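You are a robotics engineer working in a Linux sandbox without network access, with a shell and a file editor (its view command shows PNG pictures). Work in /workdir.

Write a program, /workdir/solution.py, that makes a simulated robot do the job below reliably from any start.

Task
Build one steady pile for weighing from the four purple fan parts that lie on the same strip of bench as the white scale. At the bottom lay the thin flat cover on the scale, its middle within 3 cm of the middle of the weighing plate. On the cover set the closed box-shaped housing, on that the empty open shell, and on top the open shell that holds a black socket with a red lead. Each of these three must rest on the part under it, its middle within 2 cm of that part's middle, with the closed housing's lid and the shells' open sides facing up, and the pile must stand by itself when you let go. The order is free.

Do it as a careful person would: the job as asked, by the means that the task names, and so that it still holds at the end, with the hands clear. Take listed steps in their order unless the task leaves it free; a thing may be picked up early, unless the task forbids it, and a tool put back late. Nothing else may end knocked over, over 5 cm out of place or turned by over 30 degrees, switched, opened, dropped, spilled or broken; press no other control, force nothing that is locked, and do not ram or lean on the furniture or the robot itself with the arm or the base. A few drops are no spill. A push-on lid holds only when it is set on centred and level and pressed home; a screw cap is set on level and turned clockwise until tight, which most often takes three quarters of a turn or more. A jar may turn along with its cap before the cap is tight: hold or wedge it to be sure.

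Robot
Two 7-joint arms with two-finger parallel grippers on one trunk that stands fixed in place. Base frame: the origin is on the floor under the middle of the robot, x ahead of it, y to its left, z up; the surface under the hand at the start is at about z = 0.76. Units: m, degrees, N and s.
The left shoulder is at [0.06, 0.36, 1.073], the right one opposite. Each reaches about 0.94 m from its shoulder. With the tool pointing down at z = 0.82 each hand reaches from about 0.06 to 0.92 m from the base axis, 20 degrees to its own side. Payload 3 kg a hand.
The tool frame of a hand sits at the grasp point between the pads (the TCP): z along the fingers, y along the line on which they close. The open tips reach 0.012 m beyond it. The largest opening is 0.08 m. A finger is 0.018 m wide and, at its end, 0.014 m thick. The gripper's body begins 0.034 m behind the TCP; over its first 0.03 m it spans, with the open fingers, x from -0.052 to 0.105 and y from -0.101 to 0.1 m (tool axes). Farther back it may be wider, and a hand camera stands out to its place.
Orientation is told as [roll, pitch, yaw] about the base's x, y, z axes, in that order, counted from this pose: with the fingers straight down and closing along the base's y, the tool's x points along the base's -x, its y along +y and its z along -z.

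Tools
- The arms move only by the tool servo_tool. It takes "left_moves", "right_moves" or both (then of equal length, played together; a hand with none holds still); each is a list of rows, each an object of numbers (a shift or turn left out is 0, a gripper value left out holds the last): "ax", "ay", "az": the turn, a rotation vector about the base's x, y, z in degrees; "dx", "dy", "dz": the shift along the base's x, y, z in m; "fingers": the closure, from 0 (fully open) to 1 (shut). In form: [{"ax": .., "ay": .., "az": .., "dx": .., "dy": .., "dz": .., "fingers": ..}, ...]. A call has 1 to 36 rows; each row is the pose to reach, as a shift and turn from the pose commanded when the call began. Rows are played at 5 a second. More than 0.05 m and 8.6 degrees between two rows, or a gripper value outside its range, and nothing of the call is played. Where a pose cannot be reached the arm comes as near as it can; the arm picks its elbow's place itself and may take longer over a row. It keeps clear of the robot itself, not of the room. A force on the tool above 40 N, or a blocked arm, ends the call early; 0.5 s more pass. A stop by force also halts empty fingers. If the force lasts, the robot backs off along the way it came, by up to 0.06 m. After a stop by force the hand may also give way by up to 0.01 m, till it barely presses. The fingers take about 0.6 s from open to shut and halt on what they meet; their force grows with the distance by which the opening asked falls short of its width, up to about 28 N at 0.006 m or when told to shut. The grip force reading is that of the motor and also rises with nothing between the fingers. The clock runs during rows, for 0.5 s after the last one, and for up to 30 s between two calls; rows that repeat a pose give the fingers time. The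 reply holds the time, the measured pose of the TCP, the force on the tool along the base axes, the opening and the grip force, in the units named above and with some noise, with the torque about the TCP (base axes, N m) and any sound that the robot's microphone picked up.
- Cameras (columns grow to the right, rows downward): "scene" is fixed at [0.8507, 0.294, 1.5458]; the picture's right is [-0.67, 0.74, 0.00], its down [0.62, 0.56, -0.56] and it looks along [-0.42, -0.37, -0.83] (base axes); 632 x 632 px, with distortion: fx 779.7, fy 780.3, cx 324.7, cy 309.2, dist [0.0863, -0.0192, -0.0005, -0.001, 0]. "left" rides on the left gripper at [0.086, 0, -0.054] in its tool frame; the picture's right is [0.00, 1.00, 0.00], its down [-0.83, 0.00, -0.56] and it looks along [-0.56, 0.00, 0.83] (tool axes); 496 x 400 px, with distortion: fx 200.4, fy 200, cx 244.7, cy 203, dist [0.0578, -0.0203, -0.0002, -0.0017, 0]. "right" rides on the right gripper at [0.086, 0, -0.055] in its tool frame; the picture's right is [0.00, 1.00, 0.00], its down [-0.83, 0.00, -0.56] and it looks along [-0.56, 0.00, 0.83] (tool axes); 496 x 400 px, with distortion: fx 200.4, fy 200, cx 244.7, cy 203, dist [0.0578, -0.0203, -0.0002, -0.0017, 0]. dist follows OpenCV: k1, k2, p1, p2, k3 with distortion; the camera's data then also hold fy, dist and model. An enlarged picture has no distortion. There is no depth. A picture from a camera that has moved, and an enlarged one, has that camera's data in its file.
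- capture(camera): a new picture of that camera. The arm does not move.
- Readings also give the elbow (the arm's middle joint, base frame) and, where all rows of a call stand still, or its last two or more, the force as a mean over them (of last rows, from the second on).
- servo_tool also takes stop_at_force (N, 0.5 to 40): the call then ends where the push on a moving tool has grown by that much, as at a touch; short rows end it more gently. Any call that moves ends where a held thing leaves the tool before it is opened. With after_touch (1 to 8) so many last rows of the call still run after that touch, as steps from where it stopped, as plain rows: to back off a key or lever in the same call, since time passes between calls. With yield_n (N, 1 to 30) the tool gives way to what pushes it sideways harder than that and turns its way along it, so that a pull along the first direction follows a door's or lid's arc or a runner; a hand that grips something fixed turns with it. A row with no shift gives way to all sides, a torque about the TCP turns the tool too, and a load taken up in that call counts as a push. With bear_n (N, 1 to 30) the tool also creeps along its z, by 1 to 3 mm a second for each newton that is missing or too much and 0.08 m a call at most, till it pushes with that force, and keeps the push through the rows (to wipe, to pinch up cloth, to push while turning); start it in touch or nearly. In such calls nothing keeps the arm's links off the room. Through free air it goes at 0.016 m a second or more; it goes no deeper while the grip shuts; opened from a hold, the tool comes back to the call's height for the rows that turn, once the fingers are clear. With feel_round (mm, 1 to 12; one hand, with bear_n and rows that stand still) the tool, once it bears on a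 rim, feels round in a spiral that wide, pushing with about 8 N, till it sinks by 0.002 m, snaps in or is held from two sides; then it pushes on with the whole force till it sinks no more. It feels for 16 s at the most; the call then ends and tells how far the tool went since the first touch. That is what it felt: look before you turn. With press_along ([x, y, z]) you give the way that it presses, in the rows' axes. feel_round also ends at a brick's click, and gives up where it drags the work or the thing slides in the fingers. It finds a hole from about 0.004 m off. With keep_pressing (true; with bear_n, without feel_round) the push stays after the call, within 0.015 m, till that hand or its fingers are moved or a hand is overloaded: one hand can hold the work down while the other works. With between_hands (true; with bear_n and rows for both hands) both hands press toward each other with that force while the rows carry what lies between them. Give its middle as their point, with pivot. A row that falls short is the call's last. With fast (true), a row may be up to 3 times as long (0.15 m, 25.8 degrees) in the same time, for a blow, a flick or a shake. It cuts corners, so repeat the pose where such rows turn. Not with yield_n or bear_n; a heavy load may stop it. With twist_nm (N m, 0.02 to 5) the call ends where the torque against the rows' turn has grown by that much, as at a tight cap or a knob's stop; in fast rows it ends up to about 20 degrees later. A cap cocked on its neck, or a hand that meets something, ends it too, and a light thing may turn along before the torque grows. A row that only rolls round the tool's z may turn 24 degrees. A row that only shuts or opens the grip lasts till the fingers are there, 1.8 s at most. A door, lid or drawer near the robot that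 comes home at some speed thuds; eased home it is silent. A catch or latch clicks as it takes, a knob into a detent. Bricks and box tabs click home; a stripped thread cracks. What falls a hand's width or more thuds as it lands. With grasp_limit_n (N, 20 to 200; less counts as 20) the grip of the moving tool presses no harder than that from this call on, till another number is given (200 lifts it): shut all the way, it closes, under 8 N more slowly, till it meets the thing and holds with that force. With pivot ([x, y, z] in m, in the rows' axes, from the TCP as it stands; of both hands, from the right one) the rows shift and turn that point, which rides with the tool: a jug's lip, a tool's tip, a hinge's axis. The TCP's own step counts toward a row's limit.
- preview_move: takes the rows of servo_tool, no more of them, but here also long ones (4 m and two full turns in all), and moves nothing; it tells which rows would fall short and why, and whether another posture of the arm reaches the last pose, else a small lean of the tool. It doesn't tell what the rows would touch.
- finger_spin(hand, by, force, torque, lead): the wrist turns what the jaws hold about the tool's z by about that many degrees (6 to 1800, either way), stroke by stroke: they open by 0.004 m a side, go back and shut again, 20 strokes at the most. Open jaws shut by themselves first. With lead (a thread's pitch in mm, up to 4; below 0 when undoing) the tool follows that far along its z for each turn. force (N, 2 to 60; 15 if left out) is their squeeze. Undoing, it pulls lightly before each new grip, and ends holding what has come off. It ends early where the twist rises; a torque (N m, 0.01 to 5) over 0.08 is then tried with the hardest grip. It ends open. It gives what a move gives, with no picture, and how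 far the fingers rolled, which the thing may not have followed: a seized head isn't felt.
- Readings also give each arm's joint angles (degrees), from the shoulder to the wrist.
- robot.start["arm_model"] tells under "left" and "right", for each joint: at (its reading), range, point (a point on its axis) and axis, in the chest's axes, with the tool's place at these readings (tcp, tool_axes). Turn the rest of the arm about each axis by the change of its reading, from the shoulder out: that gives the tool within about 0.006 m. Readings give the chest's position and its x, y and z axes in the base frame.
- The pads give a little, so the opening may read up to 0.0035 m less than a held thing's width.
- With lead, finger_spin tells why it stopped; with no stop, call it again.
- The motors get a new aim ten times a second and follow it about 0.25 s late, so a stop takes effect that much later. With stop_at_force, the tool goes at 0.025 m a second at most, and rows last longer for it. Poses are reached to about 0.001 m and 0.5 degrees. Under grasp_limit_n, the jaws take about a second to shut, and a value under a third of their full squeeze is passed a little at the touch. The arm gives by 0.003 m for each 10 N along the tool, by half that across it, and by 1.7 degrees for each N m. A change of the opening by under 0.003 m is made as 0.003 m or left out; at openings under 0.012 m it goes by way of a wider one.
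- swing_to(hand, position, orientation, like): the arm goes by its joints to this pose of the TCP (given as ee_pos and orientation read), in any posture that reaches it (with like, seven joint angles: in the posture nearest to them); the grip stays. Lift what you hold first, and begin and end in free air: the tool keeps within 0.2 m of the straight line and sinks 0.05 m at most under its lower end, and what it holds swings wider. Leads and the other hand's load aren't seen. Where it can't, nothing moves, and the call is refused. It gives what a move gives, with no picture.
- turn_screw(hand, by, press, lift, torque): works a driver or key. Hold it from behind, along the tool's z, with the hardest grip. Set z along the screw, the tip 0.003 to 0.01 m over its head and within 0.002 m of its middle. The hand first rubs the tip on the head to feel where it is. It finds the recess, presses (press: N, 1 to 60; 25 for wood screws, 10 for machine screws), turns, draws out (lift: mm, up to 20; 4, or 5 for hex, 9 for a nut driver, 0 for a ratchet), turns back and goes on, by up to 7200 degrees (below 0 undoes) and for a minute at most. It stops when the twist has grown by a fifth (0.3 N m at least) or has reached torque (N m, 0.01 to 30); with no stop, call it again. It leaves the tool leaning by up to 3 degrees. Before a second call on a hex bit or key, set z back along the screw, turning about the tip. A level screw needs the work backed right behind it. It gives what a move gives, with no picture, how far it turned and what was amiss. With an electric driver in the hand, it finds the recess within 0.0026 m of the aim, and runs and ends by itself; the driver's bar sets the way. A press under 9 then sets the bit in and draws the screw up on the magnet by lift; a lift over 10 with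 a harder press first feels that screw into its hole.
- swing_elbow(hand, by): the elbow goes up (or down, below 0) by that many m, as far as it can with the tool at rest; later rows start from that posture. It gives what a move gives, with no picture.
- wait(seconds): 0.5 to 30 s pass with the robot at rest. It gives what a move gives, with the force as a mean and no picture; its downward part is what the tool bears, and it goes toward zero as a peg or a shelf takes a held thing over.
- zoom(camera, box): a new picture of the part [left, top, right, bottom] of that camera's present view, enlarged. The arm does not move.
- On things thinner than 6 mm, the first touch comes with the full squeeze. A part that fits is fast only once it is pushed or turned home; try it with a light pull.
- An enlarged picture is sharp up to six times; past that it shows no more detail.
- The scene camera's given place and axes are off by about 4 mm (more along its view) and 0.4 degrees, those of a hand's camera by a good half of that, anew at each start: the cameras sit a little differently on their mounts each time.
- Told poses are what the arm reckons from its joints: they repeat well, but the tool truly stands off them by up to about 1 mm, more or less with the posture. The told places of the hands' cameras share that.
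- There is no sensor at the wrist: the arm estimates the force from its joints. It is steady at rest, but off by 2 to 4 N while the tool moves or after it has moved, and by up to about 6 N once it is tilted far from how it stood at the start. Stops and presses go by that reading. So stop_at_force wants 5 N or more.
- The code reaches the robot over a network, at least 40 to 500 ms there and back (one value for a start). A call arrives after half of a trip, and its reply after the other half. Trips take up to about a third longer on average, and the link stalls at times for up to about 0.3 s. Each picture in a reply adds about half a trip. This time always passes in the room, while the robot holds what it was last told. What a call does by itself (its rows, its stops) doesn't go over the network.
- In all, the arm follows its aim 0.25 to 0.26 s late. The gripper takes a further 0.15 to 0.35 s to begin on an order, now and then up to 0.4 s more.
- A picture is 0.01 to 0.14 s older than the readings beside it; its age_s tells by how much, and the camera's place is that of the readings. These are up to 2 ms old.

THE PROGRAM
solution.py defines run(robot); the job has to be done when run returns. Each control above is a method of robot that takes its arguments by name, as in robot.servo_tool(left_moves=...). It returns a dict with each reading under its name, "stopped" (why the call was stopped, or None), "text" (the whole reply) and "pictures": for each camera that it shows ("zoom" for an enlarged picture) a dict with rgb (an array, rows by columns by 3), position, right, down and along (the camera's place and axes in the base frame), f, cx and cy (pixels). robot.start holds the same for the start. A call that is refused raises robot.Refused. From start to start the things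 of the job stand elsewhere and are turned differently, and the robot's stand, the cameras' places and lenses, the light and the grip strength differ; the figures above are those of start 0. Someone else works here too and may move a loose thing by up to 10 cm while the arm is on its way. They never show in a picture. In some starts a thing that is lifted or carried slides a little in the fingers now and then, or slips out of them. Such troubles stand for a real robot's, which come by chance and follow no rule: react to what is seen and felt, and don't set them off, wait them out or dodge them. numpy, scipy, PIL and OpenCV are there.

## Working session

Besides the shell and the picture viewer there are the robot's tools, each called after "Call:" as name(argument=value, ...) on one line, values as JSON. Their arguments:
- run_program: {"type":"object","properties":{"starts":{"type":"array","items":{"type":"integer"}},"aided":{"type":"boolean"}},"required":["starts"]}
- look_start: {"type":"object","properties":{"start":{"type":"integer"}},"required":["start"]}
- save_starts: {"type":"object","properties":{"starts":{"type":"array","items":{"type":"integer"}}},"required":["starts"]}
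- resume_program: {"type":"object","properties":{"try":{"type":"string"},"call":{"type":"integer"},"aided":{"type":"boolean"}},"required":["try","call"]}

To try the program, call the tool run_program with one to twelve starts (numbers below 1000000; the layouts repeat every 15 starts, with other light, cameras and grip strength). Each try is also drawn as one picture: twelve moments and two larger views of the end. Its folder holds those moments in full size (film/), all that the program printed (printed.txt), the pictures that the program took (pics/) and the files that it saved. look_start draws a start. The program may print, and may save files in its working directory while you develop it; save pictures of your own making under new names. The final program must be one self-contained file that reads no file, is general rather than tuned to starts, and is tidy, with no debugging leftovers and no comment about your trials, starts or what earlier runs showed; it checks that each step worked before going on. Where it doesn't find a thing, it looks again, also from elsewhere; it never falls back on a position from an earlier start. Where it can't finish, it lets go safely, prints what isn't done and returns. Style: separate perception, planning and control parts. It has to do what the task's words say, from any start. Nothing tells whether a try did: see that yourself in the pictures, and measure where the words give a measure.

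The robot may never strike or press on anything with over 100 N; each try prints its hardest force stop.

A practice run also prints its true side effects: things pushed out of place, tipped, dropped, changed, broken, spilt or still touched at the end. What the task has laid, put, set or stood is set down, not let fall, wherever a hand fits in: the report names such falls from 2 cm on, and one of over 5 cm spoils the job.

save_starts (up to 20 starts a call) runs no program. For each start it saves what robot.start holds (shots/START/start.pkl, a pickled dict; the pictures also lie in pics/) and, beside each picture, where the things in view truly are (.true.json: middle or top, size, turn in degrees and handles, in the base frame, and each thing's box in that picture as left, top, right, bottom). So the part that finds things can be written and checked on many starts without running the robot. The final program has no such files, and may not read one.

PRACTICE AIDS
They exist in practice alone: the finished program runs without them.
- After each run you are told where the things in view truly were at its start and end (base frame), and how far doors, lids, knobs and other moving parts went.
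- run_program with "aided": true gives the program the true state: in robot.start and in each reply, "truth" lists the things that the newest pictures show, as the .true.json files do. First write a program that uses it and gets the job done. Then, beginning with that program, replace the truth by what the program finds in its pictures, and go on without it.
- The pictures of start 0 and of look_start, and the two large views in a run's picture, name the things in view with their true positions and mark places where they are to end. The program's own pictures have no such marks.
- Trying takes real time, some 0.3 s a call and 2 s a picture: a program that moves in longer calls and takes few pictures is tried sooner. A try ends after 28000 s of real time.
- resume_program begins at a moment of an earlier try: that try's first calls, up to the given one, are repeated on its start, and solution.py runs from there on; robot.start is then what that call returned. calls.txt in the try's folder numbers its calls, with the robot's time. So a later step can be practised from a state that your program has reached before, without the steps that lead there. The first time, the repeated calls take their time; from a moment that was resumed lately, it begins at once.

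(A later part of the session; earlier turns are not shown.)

```bash
cd /workdir && cat src/c_bench.py src/d_parts.py
```

```text
CELL = 0.0025
GRID = np.stack(np.meshgrid(np.arange(0.25, 1.0, CELL), np.arange(-0.8, 0.8, CELL),
                            indexing="ij"), axis=-1)


def from_above(view, image, z):
    """A picture's values laid onto the level grid at height z; 0 where it shows nothing."""
    points = np.dstack([GRID, np.full(GRID.shape[:2], z)])
    return view.sample(image, view.project(points))


def best_rectangle(image, length, width, step):
    """The rectangle of this size that holds the highest sum: that sum, its middle, its yaw."""
    side = int(np.hypot(*image.shape))
    box = (round(width / CELL / 2) * 2 + 1, round(length / CELL / 2) * 2 + 1)
    best = (-np.inf, None, None)
    for yaw in np.arange(-90, 90, step):
        spin = turn(UP, -yaw)[:2, :2]
        warp = np.c_[spin, np.array(image.shape[::-1]) / 2 - spin @ [side / 2, side / 2]]
        turned = cv2.warpAffine(image.astype(np.float32), warp, (side, side),
                                flags=cv2.INTER_LINEAR | cv2.WARP_INVERSE_MAP)
        _, total, _, pixel = cv2.minMaxLoc(cv2.boxFilter(turned, -1, box, normalize=False))
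        if total > best[0]:
            best = (total, GRID[0, 0] + (warp @ [*pixel, 1])[::-1] * CELL, yaw)
    return best


def find_scale(views, parts):
    """The scale is a bright rectangle in its own shadow; the black button marks its front."""
    top = BENCH_Z + SCALE_SIZE[2]
    slopes, counts = np.zeros((2, *GRID.shape[:2])), np.zeros(GRID.shape[:2])
    for view in views:
        shade = cv2.GaussianBlur(np.log(from_above(view, view.grey, top) + 10), (0, 0), 0.8)
        seen = from_above(view, view.seen & ~view.mask(pieces_of(parts)), top)
        seen = ndimage.minimum_filter(seen, 7) > 0.99
        slope = np.array(np.gradient(shade))
        slopes += slope / (np.linalg.norm(slope, axis=0) + 0.03) * seen
        counts += seen
    slopes /= np.maximum(counts, 1)
    inflow = -np.gradient(slopes[0], axis=0) - np.gradient(slopes[1], axis=1)
    total, middle, yaw = best_rectangle(inflow, *SCALE_SIZE[:2], step=2.5)
    strength = total * CELL / (2 * SCALE_SIZE[:2].sum())
    poses = [level_pose([*middle, top - SCALE_SIZE[2] / 2], wrap(yaw + end)) for end in (0, 180)]
    darkness = [max(button_darkness(view, pose) for view in views) for pose in poses]
    if DEBUG: print('   scale', round(strength,2), [round(float(d),2) for d in darkness])
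    if strength < 0.35 or max(darkness) < 0.07:
        return None
    return poses[int(np.argmax(darkness))]


def button_darkness(view, scale):
    x, y = np.mgrid[-20:21, -20:21] * MM
    uv = view.project(scale.world(np.dstack([x, y, 0 * x]) + SCALE_BUTTON))
    grey, seen = view.sample(view.grey, uv), view.sample(view.seen, uv) > 0.99
    button, around = (np.hypot(x, y) < 10 * MM) & seen, (np.hypot(x, y) > 14 * MM) & seen
    if min(button.sum(), around.sum()) < 150:
        return 0.0
    return 1 - np.percentile(grey[button], 25) / np.median(grey[around])


def find_rail(views):
    """The foot of the rail that bounds the strip, found from the near edge of the green belt.
    Its x points from the strip toward the belt."""
    edge = []
    for view in views:
        green = from_above(view, (view.tint.max(axis=2) < -0.25) & view.seen, BENCH_Z + RAIL_HEIGHT)
        seen = from_above(view, view.seen, BENCH_Z + RAIL_HEIGHT) > 0.99
        belt = ndimage.binary_opening(green > 0.5, np.ones((9, 5)))
        first, columns = belt.argmax(axis=0), np.arange(belt.shape[1])
        good = belt.any(axis=0) & seen[np.maximum(first - 5, 0), columns]
        edge.append(GRID[first[good], columns[good]])
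    edge = np.vstack(edge)
    if len(edge) < 60:
        return None
    slope, x = stats.siegelslopes(edge[:, 0], edge[:, 1])
    return level_pose([x - RAIL_WIDTH, 0, BENCH_Z], -np.degrees(np.arctan(slope)))


LEAST_AGREEMENT = 0.72
LEAST_PURPLE = 0.0008       # m2; a smaller patch is not worth a closer look
FACES = [turn((1, 0, 0), roll) for roll in (0, 180, 90, -90)] + [turn((0, 1, 0), -90)]


def confirm(views, shape, expected, others):
    """The refined pose of a part that is about where it is expected, or else None."""
    pose = fit(views, shape, expected, others, RESTING)
    if DEBUG: print(f'   confirm {shape.height} {agreement(views, (shape, pose), others):.2f}', np.round((pose.t - expected.t) * 1000))
    return pose if agreement(views, (shape, pose), others) > LEAST_AGREEMENT else None


def has_tipped(views, name, scene):
    """Whether a part lies clearly more tilted, higher or lower than it was thought to."""
    pose = scene.parts[name]
    free = fit(views, SHAPES[name], pose, scene.solids(without=name), TUMBLED, reach=0.008)
    if DEBUG: print(f'   tipped {name} {np.degrees(np.arccos(free.R[:, 2] @ pose.R[:, 2])):.1f} {(free.t[2] - pose.t[2]) * 1000:.1f}')
    return free.R[:, 2] @ pose.R[:, 2] < np.cos(np.radians(6)) or abs(free.t[2] - pose.t[2]) > 0.007


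def follow(views, scene, scale):
    """Keep in the scene the parts that the views confirm, and those that these lie on."""
    on_scale = [name for name, pose in scene.parts.items() if scene.ground_z(pose.t) > BENCH_Z]
    if np.linalg.norm(scale.t - scene.scale.t) > 0.015:
        for name in on_scale:
            scene.parts[name] = scale @ scene.scale.inverse() @ scene.parts[name]
    scene.scale = scale
    for name in sorted(scene.parts, key=lambda name: -scene.parts[name].t[2]):
        if any(scene.lies_on(other, name) for other in scene.parts if other != name):
            continue
        scene.parts[name] = confirm(views, SHAPES[name], scene.parts[name], scene.solids(name))
        if scene.parts[name] is None or (name in on_scale and has_tipped(views, name, scene)):
            del scene.parts[name]


def stray_purple(views, scene, allowed):
    """The place and direction of the largest patch of purple on the strip that no known part
    accounts for, or None. `allowed` tells in which cells of the grid to search."""
    cells = np.dstack([GRID, np.zeros(GRID.shape[:2])])
    allowed = allowed & scene.on_strip(cells, -0.02)
    over_scale = np.linalg.norm(GRID - scene.plate[:2], axis=2) < 0.15
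    clear = [view.seen & ~ndimage.binary_dilation(view.mask(pieces_of(scene.solids())), iterations=3)
             for view in views]
    best, most = None, LEAST_PURPLE
    for height in (0.003, 0.016, 0.03, 0.045, 0.07, 0.095):
        z = BENCH_Z + height
        total = sum(from_above(view, view.evidence * open_, z) for view, open_ in zip(views, clear))
        count = sum(from_above(view, view.seen, z) for view in views)
        purple = np.maximum(total / np.maximum(count, 1), -0.3) * allowed
        area, middle, yaw = best_rectangle(purple * (over_scale | (height < 0.02)), 0.095, 0.04, 15)
        if area * CELL ** 2 > most:
            best, most = level_pose([*middle, z], yaw), area * CELL ** 2
    return best


def resting_z(scene, point):
    """The height of whatever a thing at this place would lie on."""
    tops = [top_z(shape, pose) for shape, pose in scene.solids()
            if (np.abs(pose.local(point)[:2]) < shape.size[:2] / 2).all()]
    return max([scene.ground_z(point), *tops])


def levelled(pose):
    """The nearest pose in which one face lies flat."""
    axis = np.abs(pose.R[2]).argmax()
    upward = pose.R[:, axis] * np.sign(pose.R[2, axis])
    return Pose(Rotation.align_vectors([UP], [upward])[0].as_matrix() @ pose.R, pose.t)


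def set_on(shape, pose, z):
    return pose.shifted(UP * (z - foot_z(shape, pose)))


def candidate_poses(views, scene, shape, patch):
    """A shape fitted to a purple patch from each face that it may rest on. Fits that end in
    the air or in the bench are left out."""
    others = scene.solids()
    for face in FACES[:2] if shape is COVER else FACES:
        for yaw in range(0, 360, 90 if face is FACES[-1] else 180):
            start = Pose(turn(UP, patch.yaw + yaw) @ face, patch.t)
            start = set_on(shape, start, resting_z(scene, patch.t))
            start = fit(views, shape, start, others, RESTING, reach=0.025)
            pose = fit(views, shape, start, others, TUMBLED)
            flat = set_on(shape, levelled(pose), resting_z(scene, pose.t))
            if flat.angle_to(pose) < 4 and abs(flat.t[2] - pose.t[2]) < 0.007:
                pose = fit(views, shape, flat, others, RESTING, reach=0.005)
            air = min(point[2] - resting_z(scene, point) for point in pose.world(shape.filling[::7]))
            if air < 0.007 and foot_z(shape, pose) > BENCH_Z - 0.007:
                yield pose


def face_kind(views, shape, pose, sign):
    """What a box's upper (sign 1) or lower (-1) face shows: "open" with its screw posts, a
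    "lid" with its deep notch, or a "plain" bottom. None if no view shows that face."""
    x, y = np.mgrid[-46:30, -16:17] * MM
    points = pose.world(np.dstack([x, y, np.full(x.shape, sign * shape.height / 2)]))
    roughness, notch = [], []
    for view in views:
        if sign * pose.R[:, 2] @ unit(view.eye - pose.t) > 0.35:
            shade = np.log(view.sample(view.grey, view.project(points)) + 5)
            slope = np.abs(np.gradient(cv2.GaussianBlur(shade, (0, 0), 0.8), axis=0))
            roughness.append(np.percentile(slope[x < 12 * MM], 97))
            inner, outer = (np.median(shade[(abs(x - at) < 3.5 * MM) & (abs(y) < 10 * MM)])
                            for at in (12 * MM, 25 * MM))
            notch.append(inner - outer)
    if not roughness:
        return None
    if DEBUG > 1: print('      face', sign, np.round(roughness, 3), np.round(notch, 2))
    return "open" if np.median(roughness) > 0.045 else "lid" if max(notch) > 0.4 else "plain"


def shows_red(views, part, others):
    """Whether a red lead is seen within a part."""
    areas = []
    for view in views:
        inside = view.mask(pieces_of([part])) & ~view.mask(pieces_of(others)) & view.seen
        red = (view.tint[..., 0] > 0.35) & (view.tint[..., 0] - view.tint[..., 1] > 0.2)
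        areas.append((red & inside).sum() * view.pixel_size(part[1].t) ** 2)
    if DEBUG > 1: print('      red', np.round(np.array(areas) / MM ** 2))
    return max(areas) > 15 * MM ** 2


def mismatches(views, name, pose, others):
    """In how many points the looks of a fitted part differ from those of the named part."""
    shape = SHAPES[name]
    if shape is COVER:
        return 0
    top, bottom = (face_kind(views, shape, pose, sign) for sign in (1, -1))
    count = (top not in (None, "lid" if shape is HOUSING else "open")) + (bottom not in (None, "plain"))
    if "open" in (top, bottom):
        count += shows_red(views, (shape, pose), others) != (name == "wired shell")
    return count


def identify(views, scene, spot):
    """Which missing part lies at a spot, and how: its name and pose, or None."""
    patch = stray_purple(views, scene, np.linalg.norm(GRID - spot[:2], axis=2) < 0.1)
    if patch is None:
        return None
    others = scene.solids()
    options = []
    for shape in {SHAPES[name] for name in scene.missing}:
        for pose in candidate_poses(views, scene, shape, patch):
            area = explained_area(views, (shape, pose), others)
            options += [(area * 0.88 ** mismatches(views, name, pose, others), name, pose)
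                        for name in scene.missing if SHAPES[name] is shape]
    if DEBUG: print('   identify', [(n, round(float(s) * 1e4, 1), round(p.tilt), round(p.yaw)) for s, n, p in sorted(options, key=lambda o: -o[0])[:4]])
    return max(options, key=lambda option: option[0])[1:] if options else None


def mount_error(views, part, others):
    """How far one camera sits from its told place, in its own axes, judged by how its views
    from different sides disagree about where a resting part is."""
    shape, pose = part
    shifts = [fit([view], shape, pose, others, LEVEL, reach=0.008).t - pose.t for view in views]
    matrix = np.vstack([np.c_[np.eye(3)[:, :2], -view.axes.T] for view in views])
    return np.linalg.lstsq(matrix, np.concatenate(shifts), rcond=None)[0][2:]
```

```bash
cd /workdir && cat src/e_plan.py src/f_hands.py
```

```text
# ======================================================================================
# Planning: what is left to do, and how a part can be taken
# ======================================================================================

SIDE = {"left": 1, "right": -1}
YAW_LIMIT = 125
BODY_ABOVE_TIPS = 0.046


@dataclass
class Grasp:
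    tool: Pose
    gap: float


@dataclass
class Carry:
    """Take a part and set it down level, lid or open side up, at a target."""
    name: str
    grasp: Grasp
    target: Pose


@dataclass
class Drag:
    """Press the finger tips on a part and slide it along the bench."""
    name: str
    grasp: Grasp
    shift: np.ndarray


@dataclass
class Topple:
    """Push with shut fingers high against a part that stands on a narrow face."""
    name: str
    tool: Pose
    shift: np.ndarray


def hand_for(scene, point):
    return "left" if point[1] > scene.plate[1] else "right"


def pile_pose(scene, level):
    """Where the part of this level belongs. The top shell lies across the one below it, so
    that it rests on both of that one's thin walls."""
    height = SHAPES[ORDER[level]].height
    if level == 0:
        return level_pose(scene.plate + UP * height / 2, 0)
    below = scene.parts[ORDER[level - 1]]
    z = scene.plate[2] + sum(SHAPES[name].height for name in ORDER[:level]) + height / 2
    return level_pose([*below.t[:2], z], below.yaw + (90 if level == len(ORDER) - 1 else 0))


def finished_levels(scene):
    """How many parts, from the bottom up, lie well where they belong."""
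    for level, name in enumerate(ORDER):
        if name not in scene.parts:
            return level
        pose = scene.parts[name]
        miss = pose.t - pile_pose(scene, level).t
        tilt = min(pose.tilt, 180 - pose.tilt) if level == 0 else pose.tilt
        if tilt > 5 or abs(miss[2]) > 0.008 or np.hypot(*miss[:2]) > (0.011 if level else 0.018):
            return level
    return len(ORDER)


def obstacle_points(scene, without):
    """Points in everything that stands on the strip, the scale's button included."""
    half = SCALE_SIZE / 2
    button = lattice((-0.012, -0.012, 0.004), (0.012, 0.012, 0.004)) + SCALE_BUTTON
    rail = lattice((0, -0.7, RAIL_HEIGHT), (RAIL_WIDTH, 0.7, RAIL_HEIGHT))
    return np.vstack([scene.scale.world(lattice(half * (-1, -1, 1), half)),
                      scene.scale.world(button), scene.rail.world(rail),
                      *(pose.world(shape.filling) for shape, pose in scene.solids(without))])


def tip_floor(obstacles, tool, gap):
    """The least height to which the tips of a hand can be brought straight down."""
    x, y, _ = tool.local(obstacles).T
    body = (x > -0.06) & (x < 0.118) & (np.abs(y) < 0.11)
    finger = np.interp(np.abs(y) - gap / 2, (0.017, 0.018, 0.04), (0, 0.014, 0.042), right=np.inf)
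    room = np.minimum(np.where(body, BODY_ABOVE_TIPS - 0.004, np.inf),
                      np.where(np.abs(x) < 0.014, finger, np.inf))
    return max((obstacles[:, 2] - room).max(), BENCH_Z)


def reachable_yaws(yaw):
    return [way for way in (wrap(yaw), wrap(yaw + 180)) if abs(way) <= YAW_LIMIT]


def plan_grasp(scene, name, pose, blocked=()):
    """The best grasp from above across a part's width: deep, near its middle, with room to
    spare, and unlike the grasps that were blocked before. None if the fingers don't fit."""
    shape = SHAPES[name]
    obstacles = obstacle_points(scene, name)
    pile_is_tall = obstacles[:, 2].max() > BENCH_Z + BODY_ABOVE_TIPS
    best, least_cost = None, np.inf
    for along in (-0.005, 0.005, -0.015, 0.015, -0.025, -0.035):
        section = pose.world(corners(*np.outer((-0.5, 0.5), shape.size * (0, 1, 1))) + (along, 0, 0))
        middle = section.mean(axis=0)
        foot, lower_rim = section[:, 2].min(), section[:4, 2].reshape(2, 2).max(axis=1).min()
        for yaw in reachable_yaws(pose.yaw):
            tool = tool_pose(middle, yaw)
            width = np.ptp(tool.local(section)[:, 1])
            camera_outward = tool.R[:, 0] @ unit(middle - scene.plate) > 0
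            for room in (0.010, 0.006):
                gap = min(width + 2 * room, WIDEST_GAP)
                tips = max(tip_floor(obstacles, tool, gap), foot) + (0 if shape is COVER else 0.003)
                if lower_rim - tips < min(0.012, 0.6 * shape.height):
                    continue
                cost = (tips - foot) + 0.3 * abs(along + 0.005) + (0.010 - room)
                cost += 0.002 * (camera_outward != pile_is_tall)
                cost += sum(0.02 * (old.angle_to(tool) < 45) for old in blocked
                            if np.linalg.norm((old.t - middle)[:2]) < 0.02)
                if cost < least_cost:
                    best, least_cost = Grasp(tool.at_height(tips + TIP), gap), cost
    return best


def crowding(obstacles, shape, pose, margin=0.004):
    """How many obstacle points lie within a part's outline, higher than its foot."""
    inside = (np.abs(pose.local(obstacles)[:, :2]) < shape.size[:2] / 2 + margin).all(axis=1)
    return (inside & (obstacles[:, 2] > foot_z(shape, pose) + 0.003)).sum()


def plan_drag(scene, name):
    """The shortest slide along the bench to where a part can be grasped."""
    shape, pose = SHAPES[name], scene.parts[name]
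    obstacles = obstacle_points(scene, name)
    flat = level_pose([*pose.t[:2], BENCH_Z + shape.height / 2], pose.yaw)
    is_open = shape is SHELL and pose.tilt < 90
    gap = shape.size[1] - 0.016 if is_open else 0.0
    tools = [tool_pose(pose.world((-0.005, 0, 0)) + UP * (shape.height / 2 + TIP), yaw)
             for yaw in reachable_yaws(pose.yaw)]
    best, least_cost = None, np.inf
    for heading in range(0, 360, 30):
        way, crowded = turn(UP, heading)[:, 0], crowding(obstacles, shape, flat)
        for distance in np.arange(0.01, 0.12, 0.01):
            end = flat.shifted(way * distance)
            before, crowded = crowded, crowding(obstacles, shape, end)
            tools_free = [tool for tool in tools if tool.t[2] - TIP + 0.004 > max(
                tip_floor(obstacles, tool.shifted(way * d), gap) for d in (0, distance))]
            if crowded > 1.2 * before or not tools_free or not scene.on_strip(end.t, 0.035):
                break
            if crowding(obstacles, shape, end, 0.012) == 0 and plan_grasp(scene, name, end):
                if distance < least_cost:
                    best, least_cost = Drag(name, Grasp(tools_free[0], gap), way * distance), distance
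                break
    return best


def plan_topple(scene, name):
    """Tip a standing part onto its bottom, or else onto its other broad face."""
    shape, pose = SHAPES[name], scene.parts[name]
    obstacles = obstacle_points(scene, name)
    top = top_z(shape, pose)
    tall = top - foot_z(shape, pose)
    tips = top - 0.2 * tall
    for sign in (1, -1):
        way = -sign * unit(pose.R[:, 2] * (1, 1, 0))
        heading = np.degrees(np.arctan2(way[1], way[0]))
        start = pose.t - way * (shape.height / 2 + 0.02)
        shift = way * (0.011 + shape.height)
        landing = level_pose(pose.t + way * (shape.height + tall) / 2, heading + 90 * (tall < 0.07))
        landing = landing.at_height(foot_z(shape, pose) + shape.height / 2)
        if crowding(obstacles, shape, landing, -0.008) or not scene.on_strip(landing.t, 0.02):
            continue
        for yaw in reachable_yaws(heading):
            tool = tool_pose([*start[:2], tips + TIP], yaw)
            if max(tip_floor(obstacles, tool.shifted(s), 0) for s in (0, shift)) < tips - 0.002:
                return Topple(name, tool, shift)
    return None


def parking_pose(scene, name):
    """Of the places on the bench where parts have lain, the nearest that is free now."""
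    shape, now = SHAPES[name], scene.parts[name].t
    obstacles = obstacle_points(scene, name)
    poses = [place.at_height(BENCH_Z + shape.height / 2) for place in scene.free_places]
    return min(poses, key=lambda pose: crowding(obstacles, shape, pose, 0.025)
               + np.linalg.norm(pose.t - now))


def plan_step(scene, blocked):
    """The next step toward the finished pile, or None if there is no way on. Stray parts
    near the plate are cleared first, and so is whatever keeps the fingers from a part."""
    level = finished_levels(scene)
    strays = [name for name in ORDER[level + 1:]
              if np.linalg.norm((scene.parts[name].t - scene.plate)[:2]) < 0.13]
    name = max(strays, key=lambda n: scene.parts[n].t[2]) if strays else ORDER[level]
    passed = []
    while True:
        pose = scene.parts[name]
        passed.append(name)
        rest = [other for other in ORDER if other not in passed]
        hindering = [other for other in rest if scene.lies_on(other, name)]
        if not hindering:
            goal = passed == [ORDER[level]]
            target = pile_pose(scene, level) if goal else parking_pose(scene, name)
            if abs(pose.tilt - 90) < 45:
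                step = plan_topple(scene, name)
            elif grasp := plan_grasp(scene, name, pose, blocked):
                step = Carry(name, grasp, target)
            else:
                step = plan_drag(scene, name)
            if step:
                return step
            hindering = [other for other in rest
                         if np.linalg.norm((scene.parts[other].t - pose.t)[:2]) < 0.17]
        if not hindering:
            return None
        name = max(hindering, key=lambda n: top_z(SHAPES[n], scene.parts[n]))


def squared(grip):
    """A part's pose in the tool's axes once the shut fingers have centred and aligned it."""
    x, y = unit(grip.R[:, 0] * (1, 0, 1)), np.array([0, np.sign(grip.R[1, 1]), 0])
    return Pose(np.c_[x, y, np.cross(x, y)], grip.t * (1, 0, 1))


def release_pose(scene, target, grip, now):
    """The hand's pose that puts a held part level on the target, either end first."""
    pitch = -np.degrees(np.arctan(grip.R[2, 0] / grip.R[0, 0]))
    obstacles = obstacle_points(scene, None)
    tools = [tool_pose(np.zeros(3), yaw, pitch * (abs(pitch) > 4)) for yaw in reachable_yaws(target.yaw)]
    tools = [tool.shifted(target.t - tool.world(grip.t)) for tool in tools]
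    return min(tools, key=lambda tool: 1e4 * max(tip_floor(obstacles, tool, 0.06) + TIP - tool.t[2], 0)
               + abs(tool_angles(tool)[0]) + 0.3 * abs(tool_angles(tool)[0] - tool_angles(now)[0]))


def carrying_height(scene, shape, grip, tool):
    """High enough to clear everything even if the part slides down to the finger tips."""
    hang = tool.t[2] - foot_z(shape, tool @ grip)
    return obstacle_points(scene, None)[:, 2].max() + hang + shape.height + 0.006


def handover_poses(scene, giver, grip):
    """The poses of a giving and a taking hand that face each other over the strip. The taker
    grips the same two sides, a little more than a finger's width along the part."""
    side = SIDE[giver]
    giving = tool_pose([scene.plate[0], scene.plate[1] + side * 0.16, 0.96], side * 90, -90)
    place = giving.world((np.copysign(0.025, grip.t[0]), 0, grip.t[2] + 0.004))
    return giving, tool_pose(place, -side * 90, -90)


# ======================================================================================
# Control: moving the hands, and the steps of the job
# ======================================================================================

VIEW_DISTANCE = 0.26
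TRAVEL_Z = 0.92     # an empty hand at this height passes over the whole pile


class Setback(Exception):
    """A step did not go as planned. The next round starts from a new survey."""


def finger_row(gap):
    return {"fingers": float(np.clip(1 - gap / WIDEST_GAP, 0, 1))}


class Hands:
    """The two arms and their cameras, moved from pose to pose."""

    def __init__(self, robot):
        self.robot = robot
        self.state = robot.start
        self.mount_error = {hand: np.zeros(3) for hand in SIDE}
        self.white, self.focus = {}, {}
        for hand in SIDE:
            picture = robot.start["pictures"][hand]
            ahead = np.add(picture["position"], np.multiply(picture["along"], VIEW_DISTANCE))
            self.white[hand] = white_point(picture)
            self.focus[hand] = self.pose(hand).local(ahead)

    def pose(self, hand):
        angles = self.state[f"{hand}_orientation"]
        return Pose(Rotation.from_euler("xyz", angles, degrees=True).as_matrix() @ TOOL_DOWN,
                    np.array(self.state[f"{hand}_ee_pos"], float))

    def gap(self, hand):
        return self.state[f"{hand}_finger_gap"]

    def look(self, hand, enlarged=False):
        if enlarged:
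            lens = self.robot.start["pictures"][hand]
            box = [round(lens[centre] + sign * reach * lens["f"])
                   for sign in (-1, 1) for centre, reach in (("cx", 0.5), ("cy", 0.4))]
            picture = self.robot.zoom(camera=hand, box=box)["pictures"]["zoom"]
        else:
            picture = self.robot.capture(camera=hand)["pictures"][hand]
        hiding = [self.pose(hand).world(piece) for piece in gripper_outline(self.gap(hand))]
        view = View(picture, self.white[hand], hiding)
        view.correct(self.mount_error[hand])
        return view

    def viewpoint(self, hand, place, yaw):
        """The pose from which a hand's camera has a place in the middle of its picture."""
        return tool_pose(place - tool_pose(np.zeros(3), yaw).world(self.focus[hand]), yaw)

    def _row(self, hand, goal, gap):
        now = self.pose(hand)
        values = np.r_[goal.t - now.t, Rotation.from_matrix(goal.R @ now.R.T).as_rotvec(degrees=True)]
        row = dict(zip(("dx", "dy", "dz", "ax", "ay", "az"), values.tolist()))
        return row if gap is None else row | finger_row(gap)

    def try_move(self, goals, stride=0.04, gap=None, **options):
        """Move hands in straight lines, never turning through yaw 180. Returns why the move
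        was stopped, or None."""
        ends = {hand: np.array([np.r_[pose.t, tool_angles(pose)] for pose in (self.pose(hand), goal)])
                for hand, goal in goals.items()}
        count = 1 + int(max(max(np.linalg.norm(b[:3] - a[:3]) / stride,
                                np.linalg.norm(b[3:] - a[3:]) / 7.5) for a, b in ends.values()))
        shares = np.r_[np.linspace(0, 1, count + 1)[1:], 1]
        for batch in np.array_split(shares, 1 + count // 22):
            moves = {f"{hand}_moves": [self._row(hand, tool_pose(way[:3], *way[3:]), gap)
                                       for way in a + np.outer(batch, b - a)]
                     for hand, (a, b) in ends.items()}
            self.state = self.robot.servo_tool(**moves, **options)
            if self.state["stopped"]:
                return self.state["stopped"]
        return None

    def move(self, goals, stride=0.04, gap=None):
        stopped = self.try_move(goals, stride, gap)
        if stopped:
            raise Setback(f"a move was stopped: {stopped}")
        for hand, goal in goals.items():
            now = self.pose(hand)
            if np.linalg.norm(now.t - goal.t) > 0.006 or now.angle_to(goal) > 4:
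                raise Setback(f"the {hand} hand could not reach {np.round(goal.t, 3)}")

    def rise(self, hand, z):
        if self.pose(hand).t[2] < z - 0.002:
            self.move({hand: self.pose(hand).at_height(z)}, stride=0.025)

    def lower(self, hand, z):
        """Go down to this height, or till the hand or its load touches. A stop counts as a
        touch only if a second try gets no deeper. Returns whether it touched."""
        last = np.inf
        for _ in range(5):
            stopped = self.try_move({hand: self.pose(hand).at_height(z)}, 0.003, stop_at_force=5)
            now = self.pose(hand).t[2]
            if not stopped:
                return False
            if "left the tool" in stopped:
                raise Setback("the part slipped out of the fingers")
            if last - now < 0.0015:
                break
            last = now
        return True

    def set_gap(self, hand, gap):
        self.state = self.robot.servo_tool(**{f"{hand}_moves": [finger_row(gap)] * 2})
```

```bash
cd /workdir && cat src/g_job.py; cat dev_run.py x_drop.py dev.py ed.py
```

```text
LOOKOUTS = ({}, dict(aside=0.3, back=0.0, z=1.08), dict(aside=0.2, back=-0.03, z=1.0, yaw=-70),
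            dict(aside=0.2, back=0.1, z=1.12, yaw=30))
OUT_OF_THE_WAY = dict(aside=0.33, z=1.05, yaw=-30)
MOST_ROUNDS = 24


def other_hand(hand):
    return "right" if hand == "left" else "left"


class Surveyor:
    """Takes the hands' cameras round the bench and keeps the scene up to date."""

    def __init__(self, hands):
        self.hands = hands
        self.scene = None

    def lookout(self, hand, aside=0.17, back=0.03, z=0.99, yaw=0):
        middle = self.scene.plate if self.scene else (0.65, 0.0)
        return tool_pose([middle[0] - back, middle[1] + SIDE[hand] * aside, z], SIDE[hand] * yaw)

    def go_over(self, hand, pose):
        """Bring an empty hand to a pose at travelling height, with the other out of the way."""
        other = other_hand(hand)
        for each in SIDE:
            self.hands.rise(each, TRAVEL_Z)
        self.hands.move({other: self.lookout(other, **OUT_OF_THE_WAY),
                         hand: pose.at_height(max(pose.t[2], TRAVEL_Z))})

    def overview(self, **place):
        for hand in SIDE:
            self.hands.rise(hand, TRAVEL_Z)
        self.hands.move({hand: self.lookout(hand, **place) for hand in SIDE}, gap=WIDEST_GAP)
        return [self.hands.look(hand) for hand in SIDE]

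    def survey(self):
        """Find all four parts. What is not where it was is searched for, from further
        lookouts if need be."""
        for place in LOOKOUTS:
            views = self.overview(**place)
            scale = find_scale(views, self.scene.solids() if self.scene else [])
            rail = self.scene.rail if self.scene else find_rail(views)
            if scale is None or rail is None:
                missing = ["scale"]
                continue
            self.scene = self.scene or Scene(scale, rail)
            follow(views, self.scene, scale)
            allowed = np.ones(GRID.shape[:2], bool)
            while self.scene.missing and (patch := stray_purple(views, self.scene, allowed)):
                if not self.inspect(patch.t):
                    allowed &= np.linalg.norm(GRID - patch.t[:2], axis=2) > 0.06
            missing = self.scene.missing
            if not missing:
                return self.scene
        raise Setback("could not find the " + " and the ".join(missing))

    def inspect(self, spot):
        """Look at a spot closely from three sides and add the part there to the scene."""
        hands, scene = self.hands, self.scene
        hand, views = hand_for(scene, spot), []
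        for yaw in (-95, 0, 95):
            self.go_over(hand, hands.viewpoint(hand, spot, yaw * SIDE[hand]))
            views.append(hands.look(hand, enlarged=True))
        found = identify(views, scene, spot)
        if found is None:
            return False
        name, pose = found
        error = mount_error(views, (SHAPES[name], pose), scene.solids())
        for view in views:
            view.correct(error)
        pose = confirm(views, SHAPES[name], pose, scene.solids())
        if DEBUG: print('   found', name, pose and pose.t, error * 1000)
        if pose is None:
            return False
        if pose.tilt < 1 and np.linalg.norm((pose.t - scene.plate)[:2]) > 0.15:
            hands.mount_error[hand] += error
            scene.free_places.append(pose)
        scene.parts[name] = pose
        return True

    def check(self, hand, name):
        """See from close by that a part is still there, and refine its pose."""
        view = self.hands.look(hand)
        expected = self.scene.parts.pop(name)
        pose = confirm([view], SHAPES[name], expected, self.scene.solids())
        if pose is None or np.linalg.norm(pose.t - expected.t) > 0.01 or pose.angle_to(expected) > 8:
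            raise Setback(f"the {name} is not where it was")
        self.scene.parts[name] = pose


class Job:
    """Carries out the planned steps, one a round."""

    def __init__(self, robot):
        self.hands = Hands(robot)
        self.eyes = Surveyor(self.hands)
        self.blocked = []
        self.gripping = set()

    @property
    def scene(self):
        return self.eyes.scene

    def do_round(self):
        """Survey the bench and take one step. Returns whether the pile stands finished."""
        scene = self.eyes.survey()
        if finished_levels(scene) == len(ORDER):
            return True
        step = plan_step(scene, self.blocked)
        if step is None:
            raise Setback("the next part cannot be taken where it lies")
        hand = hand_for(scene, scene.parts[step.name].t)
        if DEBUG: print(round(self.hands.state['time']), type(step).__name__, step.name, scene.parts[step.name].t, getattr(step, 'grasp', None) and (tool_angles(step.grasp.tool), step.grasp.tool.t, round(float(step.grasp.gap), 3)))
        {Carry: self.carry, Drag: self.drag, Topple: self.topple}[type(step)](hand, step)
        return False

    def approach(self, hand, name, grasp):
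        """Come down to just above a part and see that it is still there."""
        self.hands.set_gap(hand, grasp.gap)
        self.eyes.go_over(hand, grasp.tool)
        above = max(top_z(SHAPES[name], self.scene.parts[name]) + TIP + 0.012, grasp.tool.t[2])
        self.hands.move({hand: grasp.tool.at_height(min(above + 0.04, TRAVEL_Z))}, stride=0.025)
        if self.hands.lower(hand, above):
            self.blocked.append(grasp.tool)
            raise Setback(f"something is in the way above the {name}")
        self.eyes.check(hand, name)

    def pick(self, hand, name, grasp):
        """Grip a part. Returns its pose in the tool's axes."""
        hands, shape, parts = self.hands, SHAPES[name], self.scene.parts
        on_part = parts[name].inverse() @ grasp.tool
        self.approach(hand, name, grasp)
        tool = parts[name] @ on_part
        tool = tool_pose([*tool.t[:2], grasp.tool.t[2]], tool_angles(tool)[0])
        hands.move({hand: tool.at_height(hands.pose(hand).t[2])})
        # The thin cover needs the tips right at the surface, so they feel for it.
        if hands.lower(hand, tool.t[2] - 0.003 * (shape is COVER)):
            if hands.pose(hand).t[2] > tool.t[2] + min(0.008, shape.height / 2):
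                self.blocked.append(tool)
                raise Setback(f"the fingers did not get down beside the {name}")
            hands.move({hand: hands.pose(hand).shifted(UP * 0.7 * MM)})
        self.eyes.check(hand, name)
        tool = hands.pose(hand)
        grip = tool.inverse() @ parts.pop(name)
        if DEBUG: print('   grip at', tool.t, grip.t * 1000)
        if not self.shut(hand, name):
            self.blocked.append(tool)
            raise Setback(f"the grip on the {name} failed")
        return squared(grip)

    def shut(self, hand, name):
        self.gripping.add(hand)
        self.hands.set_gap(hand, 0)
        return self.holds(hand, name)

    def holds(self, hand, name):
        return -0.006 < self.hands.gap(hand) - SHAPES[name].size[1] < 0.004

    def let_go(self, hand):
        self.hands.set_gap(hand, max(self.hands.gap(hand) + 0.018, 0.03))
        self.gripping.discard(hand)

    def move_load(self, hand, name, tool):
        try:
            self.hands.move({hand: tool}, stride=0.02)
        finally:
            if not self.holds(hand, name):
                raise Setback(f"the {name} slipped out of the fingers")

    def carry(self, hand, step):
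        """The part is lowered till it is felt to rest, wherever it has slid in the fingers."""
        hands, scene, name = self.hands, self.scene, step.name
        grip = self.pick(hand, name, step.grasp)
        tool = hands.pose(hand)
        self.move_load(hand, name, tool.at_height(carrying_height(scene, SHAPES[name], grip, tool)))
        if grip.R[2, 2] > 0 and name != "cover":
            hand, grip = self.turn_over(hand, name, grip)
        tool = hands.pose(hand)
        goal = release_pose(scene, step.target, grip, tool)
        self.move_load(hand, name, goal.at_height(tool.t[2]))
        if not hands.lower(hand, goal.t[2] - 0.012):
            raise Setback(f"nothing is under the {name}")
        if not self.holds(hand, name):
            raise Setback(f"the {name} slipped out of the fingers")
        laid = hands.pose(hand) @ grip
        if DEBUG: print('   laid', (laid.t - step.target.t) * 1000)
        self.let_go(hand)
        scene.parts[name] = levelled(laid).at_height(step.target.t[2])

    def turn_over(self, giver, name, grip):
        """Pass an upside-down part to the other hand, which takes it from the opposite face."""
        hands, taker = self.hands, other_hand(giver)
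        giving, taking = handover_poses(self.scene, giver, grip)
        self.move_load(giver, name, hands.pose(giver).at_height(giving.t[2]))
        self.move_load(giver, name, giving)
        hands.move({taker: taking.shifted(-0.07 * taking.R[:, 2])}, gap=0.07)
        hands.move({taker: taking}, stride=0.008)
        free = giver if self.shut(taker, name) else taker
        self.let_go(free)
        hands.move({free: hands.pose(free).shifted(-0.07 * hands.pose(free).R[:, 2])})
        hands.move({free: self.eyes.lookout(free, **OUT_OF_THE_WAY)})
        if free == taker:
            raise Setback(f"the {name} could not be passed from hand to hand")
        self.move_load(taker, name, tool_pose(taking.t, tool_angles(taking)[0]))
        return taker, taking.inverse() @ giving @ grip

    def drag(self, hand, step):
        hands = self.hands
        self.approach(hand, step.name, step.grasp)
        pose = self.scene.parts.pop(step.name)
        if not hands.lower(hand, pose.t[2] + TIP - 0.006):
            raise Setback(f"the fingers missed the {step.name}")
        hands.try_move({hand: hands.pose(hand).shifted(step.shift)}, stride=0.004, bear_n=6)

    def topple(self, hand, step):
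        hands = self.hands
        del self.scene.parts[step.name]
        hands.set_gap(hand, 0)
        self.eyes.go_over(hand, step.tool)
        if hands.lower(hand, step.tool.t[2]):
            raise Setback(f"the fingers did not get down beside the {step.name}")
        hands.try_move({hand: step.tool.shifted(step.shift)}, stride=0.004, stop_at_force=8)

    def empty_hands(self):
        """After a setback, set down whatever is still between the fingers."""
        hands = self.hands
        for hand in list(self.gripping):
            with suppress(Setback):
                hands.set_gap(hand, 0)
                if hands.gap(hand) > 0.002:
                    tool = hands.pose(hand)
                    hands.move({hand: tool_pose(tool.t, tool_angles(tool)[0])})
                    hands.lower(hand, BENCH_Z + TIP)
            self.let_go(hand)


def run(robot):
    job = Job(robot)
    for _ in range(MOST_ROUNDS):
        try:
            job.empty_hands()
            if job.do_round():
                print("The pile stands on the scale.")
                return
        except (Setback, robot.Refused) as setback:
            print(f"Setback: {setback}.")

import pickle
LOG=[]
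_look=Hands.look
def _logged(self,hand,enlarged=False):
    class R:
        def __init__(s,r): s.r=r; s.start=r.start
        def capture(s,**k): s.rep=s.r.capture(**k); return s.rep
        def zoom(s,**k): s.rep=s.r.zoom(**k); return s.rep
    real=self.robot; self.robot=r=R(real)
    try: v=_look(self,hand,enlarged)
    finally: self.robot=real
    import inspect as I
    LOG.append(dict(tag='/'.join(f.function for f in I.stack(0)[1:4] if f.function[0]!='<'),hand=hand,pic=r.rep['pictures']['zoom' if enlarged else hand],white=self.white[hand],mount=self.mount_error[hand].copy(),
        truth=r.rep.get('truth'),read={k:x for k,x in self.state.items() if k.startswith(hand) or k=='time'},
        scene=None if JOB.scene is None else dict(scale=(JOB.scene.scale.R,JOB.scene.scale.t),rail=(JOB.scene.rail.R,JOB.scene.rail.t),parts={n:(p.R,p.t) for n,p in JOB.scene.parts.items()})))
    return v
Hands.look=_logged
_init=Job.__init__
def _jinit(self,robot):
    global JOB; JOB=self; _init(self,robot)
Job.__init__=_jinit
np.set_printoptions(precision=3,suppress=True,linewidth=160)
_run=run
def run(robot):
    try: _run(robot)
    finally: pickle.dump(LOG,open('log.pkl','wb'))
import builtins
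_f=open('dbg.txt','w')
def print(*a):
    builtins.print(*a,file=_f,flush=True)
    if str(a[0])[:3] in('Set','The','Not'): builtins.print(*a)
RNG=None
_ml=Job.move_load
DROPS=[0]
def _drop(self,hand,name,tool):
    global RNG
    if RNG is None: RNG=np.random.default_rng(int(abs(self.hands.robot.start['left_ee_pos'][0]*1e4+self.hands.robot.start['right_ee_pos'][1]*1e6))+SEED)
    now=self.hands.pose(hand)
    if np.linalg.norm((tool.t-now.t)[:2])>0.1 and DROPS[0]<MAXD and RNG.random()<PD and abs(tool_angles(tool)[1])<30:
        DROPS[0]+=1; s=RNG.uniform(0.35,0.92)
        a,b=[np.r_[p.t,tool_angles(p)] for p in(now,tool)]; w=a+s*(b-a)
        self.hands.move({hand:tool_pose(w[:3],*w[3:])},stride=0.02)
        self.hands.set_gap(hand,0.07); self.hands.set_gap(hand,0)
        print('Note: DROP',name,round(s,2))
    _ml(self,hand,name,tool)
Job.move_load=_drop
MOST_ROUNDS=20
SEED,MAXD,PD=0,4,0.6
import pickle,glob,numpy as np,cv2,sys,types
S=types.ModuleType('S'); sys.modules['S']=S; S.DEBUG=False
exec(compile(''.join(open(f).read() for f in sorted(glob.glob('src/*.py'))),'all.py','exec'),S.__dict__)
open('all.py','w').write(''.join(open(f).read() for f in sorted(glob.glob('src/*.py'))))
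from sheet import sheet,label
np.set_printoptions(precision=1,suppress=True,linewidth=160)
TN={'cover':'fan cover','housing':'closed fan shell','empty shell':'fan shell','wired shell':'wired fan shell'}
def tool(read,h): return S.Pose(S.Rotation.from_euler('xyz',read[h+'_orientation'],degrees=True).as_matrix()@S.TOOL_DOWN,np.array(read[h+'_ee_pos']))
def mkview(e,W):
    h=e['hand']; T=tool(e['read'],h)
    return S.View(e['pic'],W[h],[T.world(p) for p in S.gripper_outline(e['read'][h+'_finger_gap'])])
def tpose(e,n):
    t=e['truth'][TN[n]]; c=np.array(t['centre'],float); c[2]=t['foot_top_z'][0]+S.SHAPES[n].height/2
    return S.level_pose(c,t['yaw'])
def draw(v,parts,ev=False,k=1):
    g=np.clip(v.grey*1.2,0,255); im=np.dstack([g,g,g])
    if ev:
        im*=0.7; im[...,0]+=70*np.maximum(v.evidence,0); im[...,2]+=70*np.maximum(v.evidence,0); im[...,1]+=70*(1-np.abs(v.evidence))
    im=np.clip(im,0,255).astype('u1')
    im=cv2.resize(im,None,fx=k,fy=k)
    if parts:
      for _,uv,_ in [S.outline(v,p,[q for q in parts if q is not p]) for p in parts]:
        for p in uv: cv2.circle(im,tuple(np.round((p+0.5)*k-0.5).astype(int).tolist()),1,(255,255,0),-1)
    return im
def load(run):
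    L=pickle.load(open(run+'/log.pkl','rb')); W={e['hand']:S.white_point(e['pic']) for e in L[:2]}
    return L,W
def startviews(n):
    s=pickle.load(open(f'shots/{n}/start.pkl','rb'))
    return [mkview(dict(hand=h,read=s,pic=s['pictures'][h]),{h:S.white_point(s['pictures'][h])}) for h in('left','right')],s
def starttruth(n):
    import json; T={}
    for f in glob.glob(f'shots/{n}/pics/*.true.json'):
        j=json.load(open(f)); j=j if isinstance(j,list) else j['things']
        for t in j:
            if t['name']=='fan cover' and t['centre'][2]>0.78: continue
            T[t['name']]=t
    return T
def log(run): return pickle.load(open('runs/'+run+'/log.pkl','rb'))
def lv(e):
    v=mkview(e,{e['hand']:e['white']}); v.correct(e.get('mount',np.zeros(3))); return v
def lscene(e):
    s=e['scene']; return S.Scene(S.Pose(*s['scale']),S.Pose(*s['rail']),{n:S.Pose(*p) for n,p in s['parts'].items()})
def tdict(e):
    T={}; th=e['truth']; cl=[t for t in th if t['name']=='closed fan shell']
    for t in th:
        n=t['name']
        if n=='fan cover' and cl and np.linalg.norm(np.array(t['centre'])-cl[0]['centre'])<0.0185 and t['centre'][2]>cl[0]['centre'][2]: continue
        T[n]=t
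    return T
def tp(e,n): return tpose(dict(truth=tdict(e)),n)
def sub(f,*pairs):
    f='/workdir/src/'+f; s=open(f).read()
    for a,b in pairs:
        assert s.count(a)==1,(f,s.count(a),a); s=s.replace(a,b)
    open(f,'w').write(s)
def cut(f,a,b,new=''):
    f='/workdir/src/'+f; s=open(f).read(); i=s.index(a); j=len(s) if b is None else s.index(b,i)
    open(f,'w').write(s[:i]+new+s[j:])
```

```bash
cd /workdir && ls runs runs/010 runs/010/* | head -80; cat runs/010/*13*/dbg.txt | head -120
```

```text
runs:
002_start8
003_start8
004_start1
004_start2
004_start3
004_start8
005_start3
007_start13
007_start21
007_start26
007_start3
007_start4
007_start9
008_start2
008_start21
008_start8
009_start2
009_start3
009_start4
009_start8
010_start1
010_start13
010_start26
010_start9ls: cannot access 'runs/010': No such file or directory
ls: cannot access 'runs/010/*': No such file or directory
cat: 'runs/010/*13*/dbg.txt': No such file or directory
```

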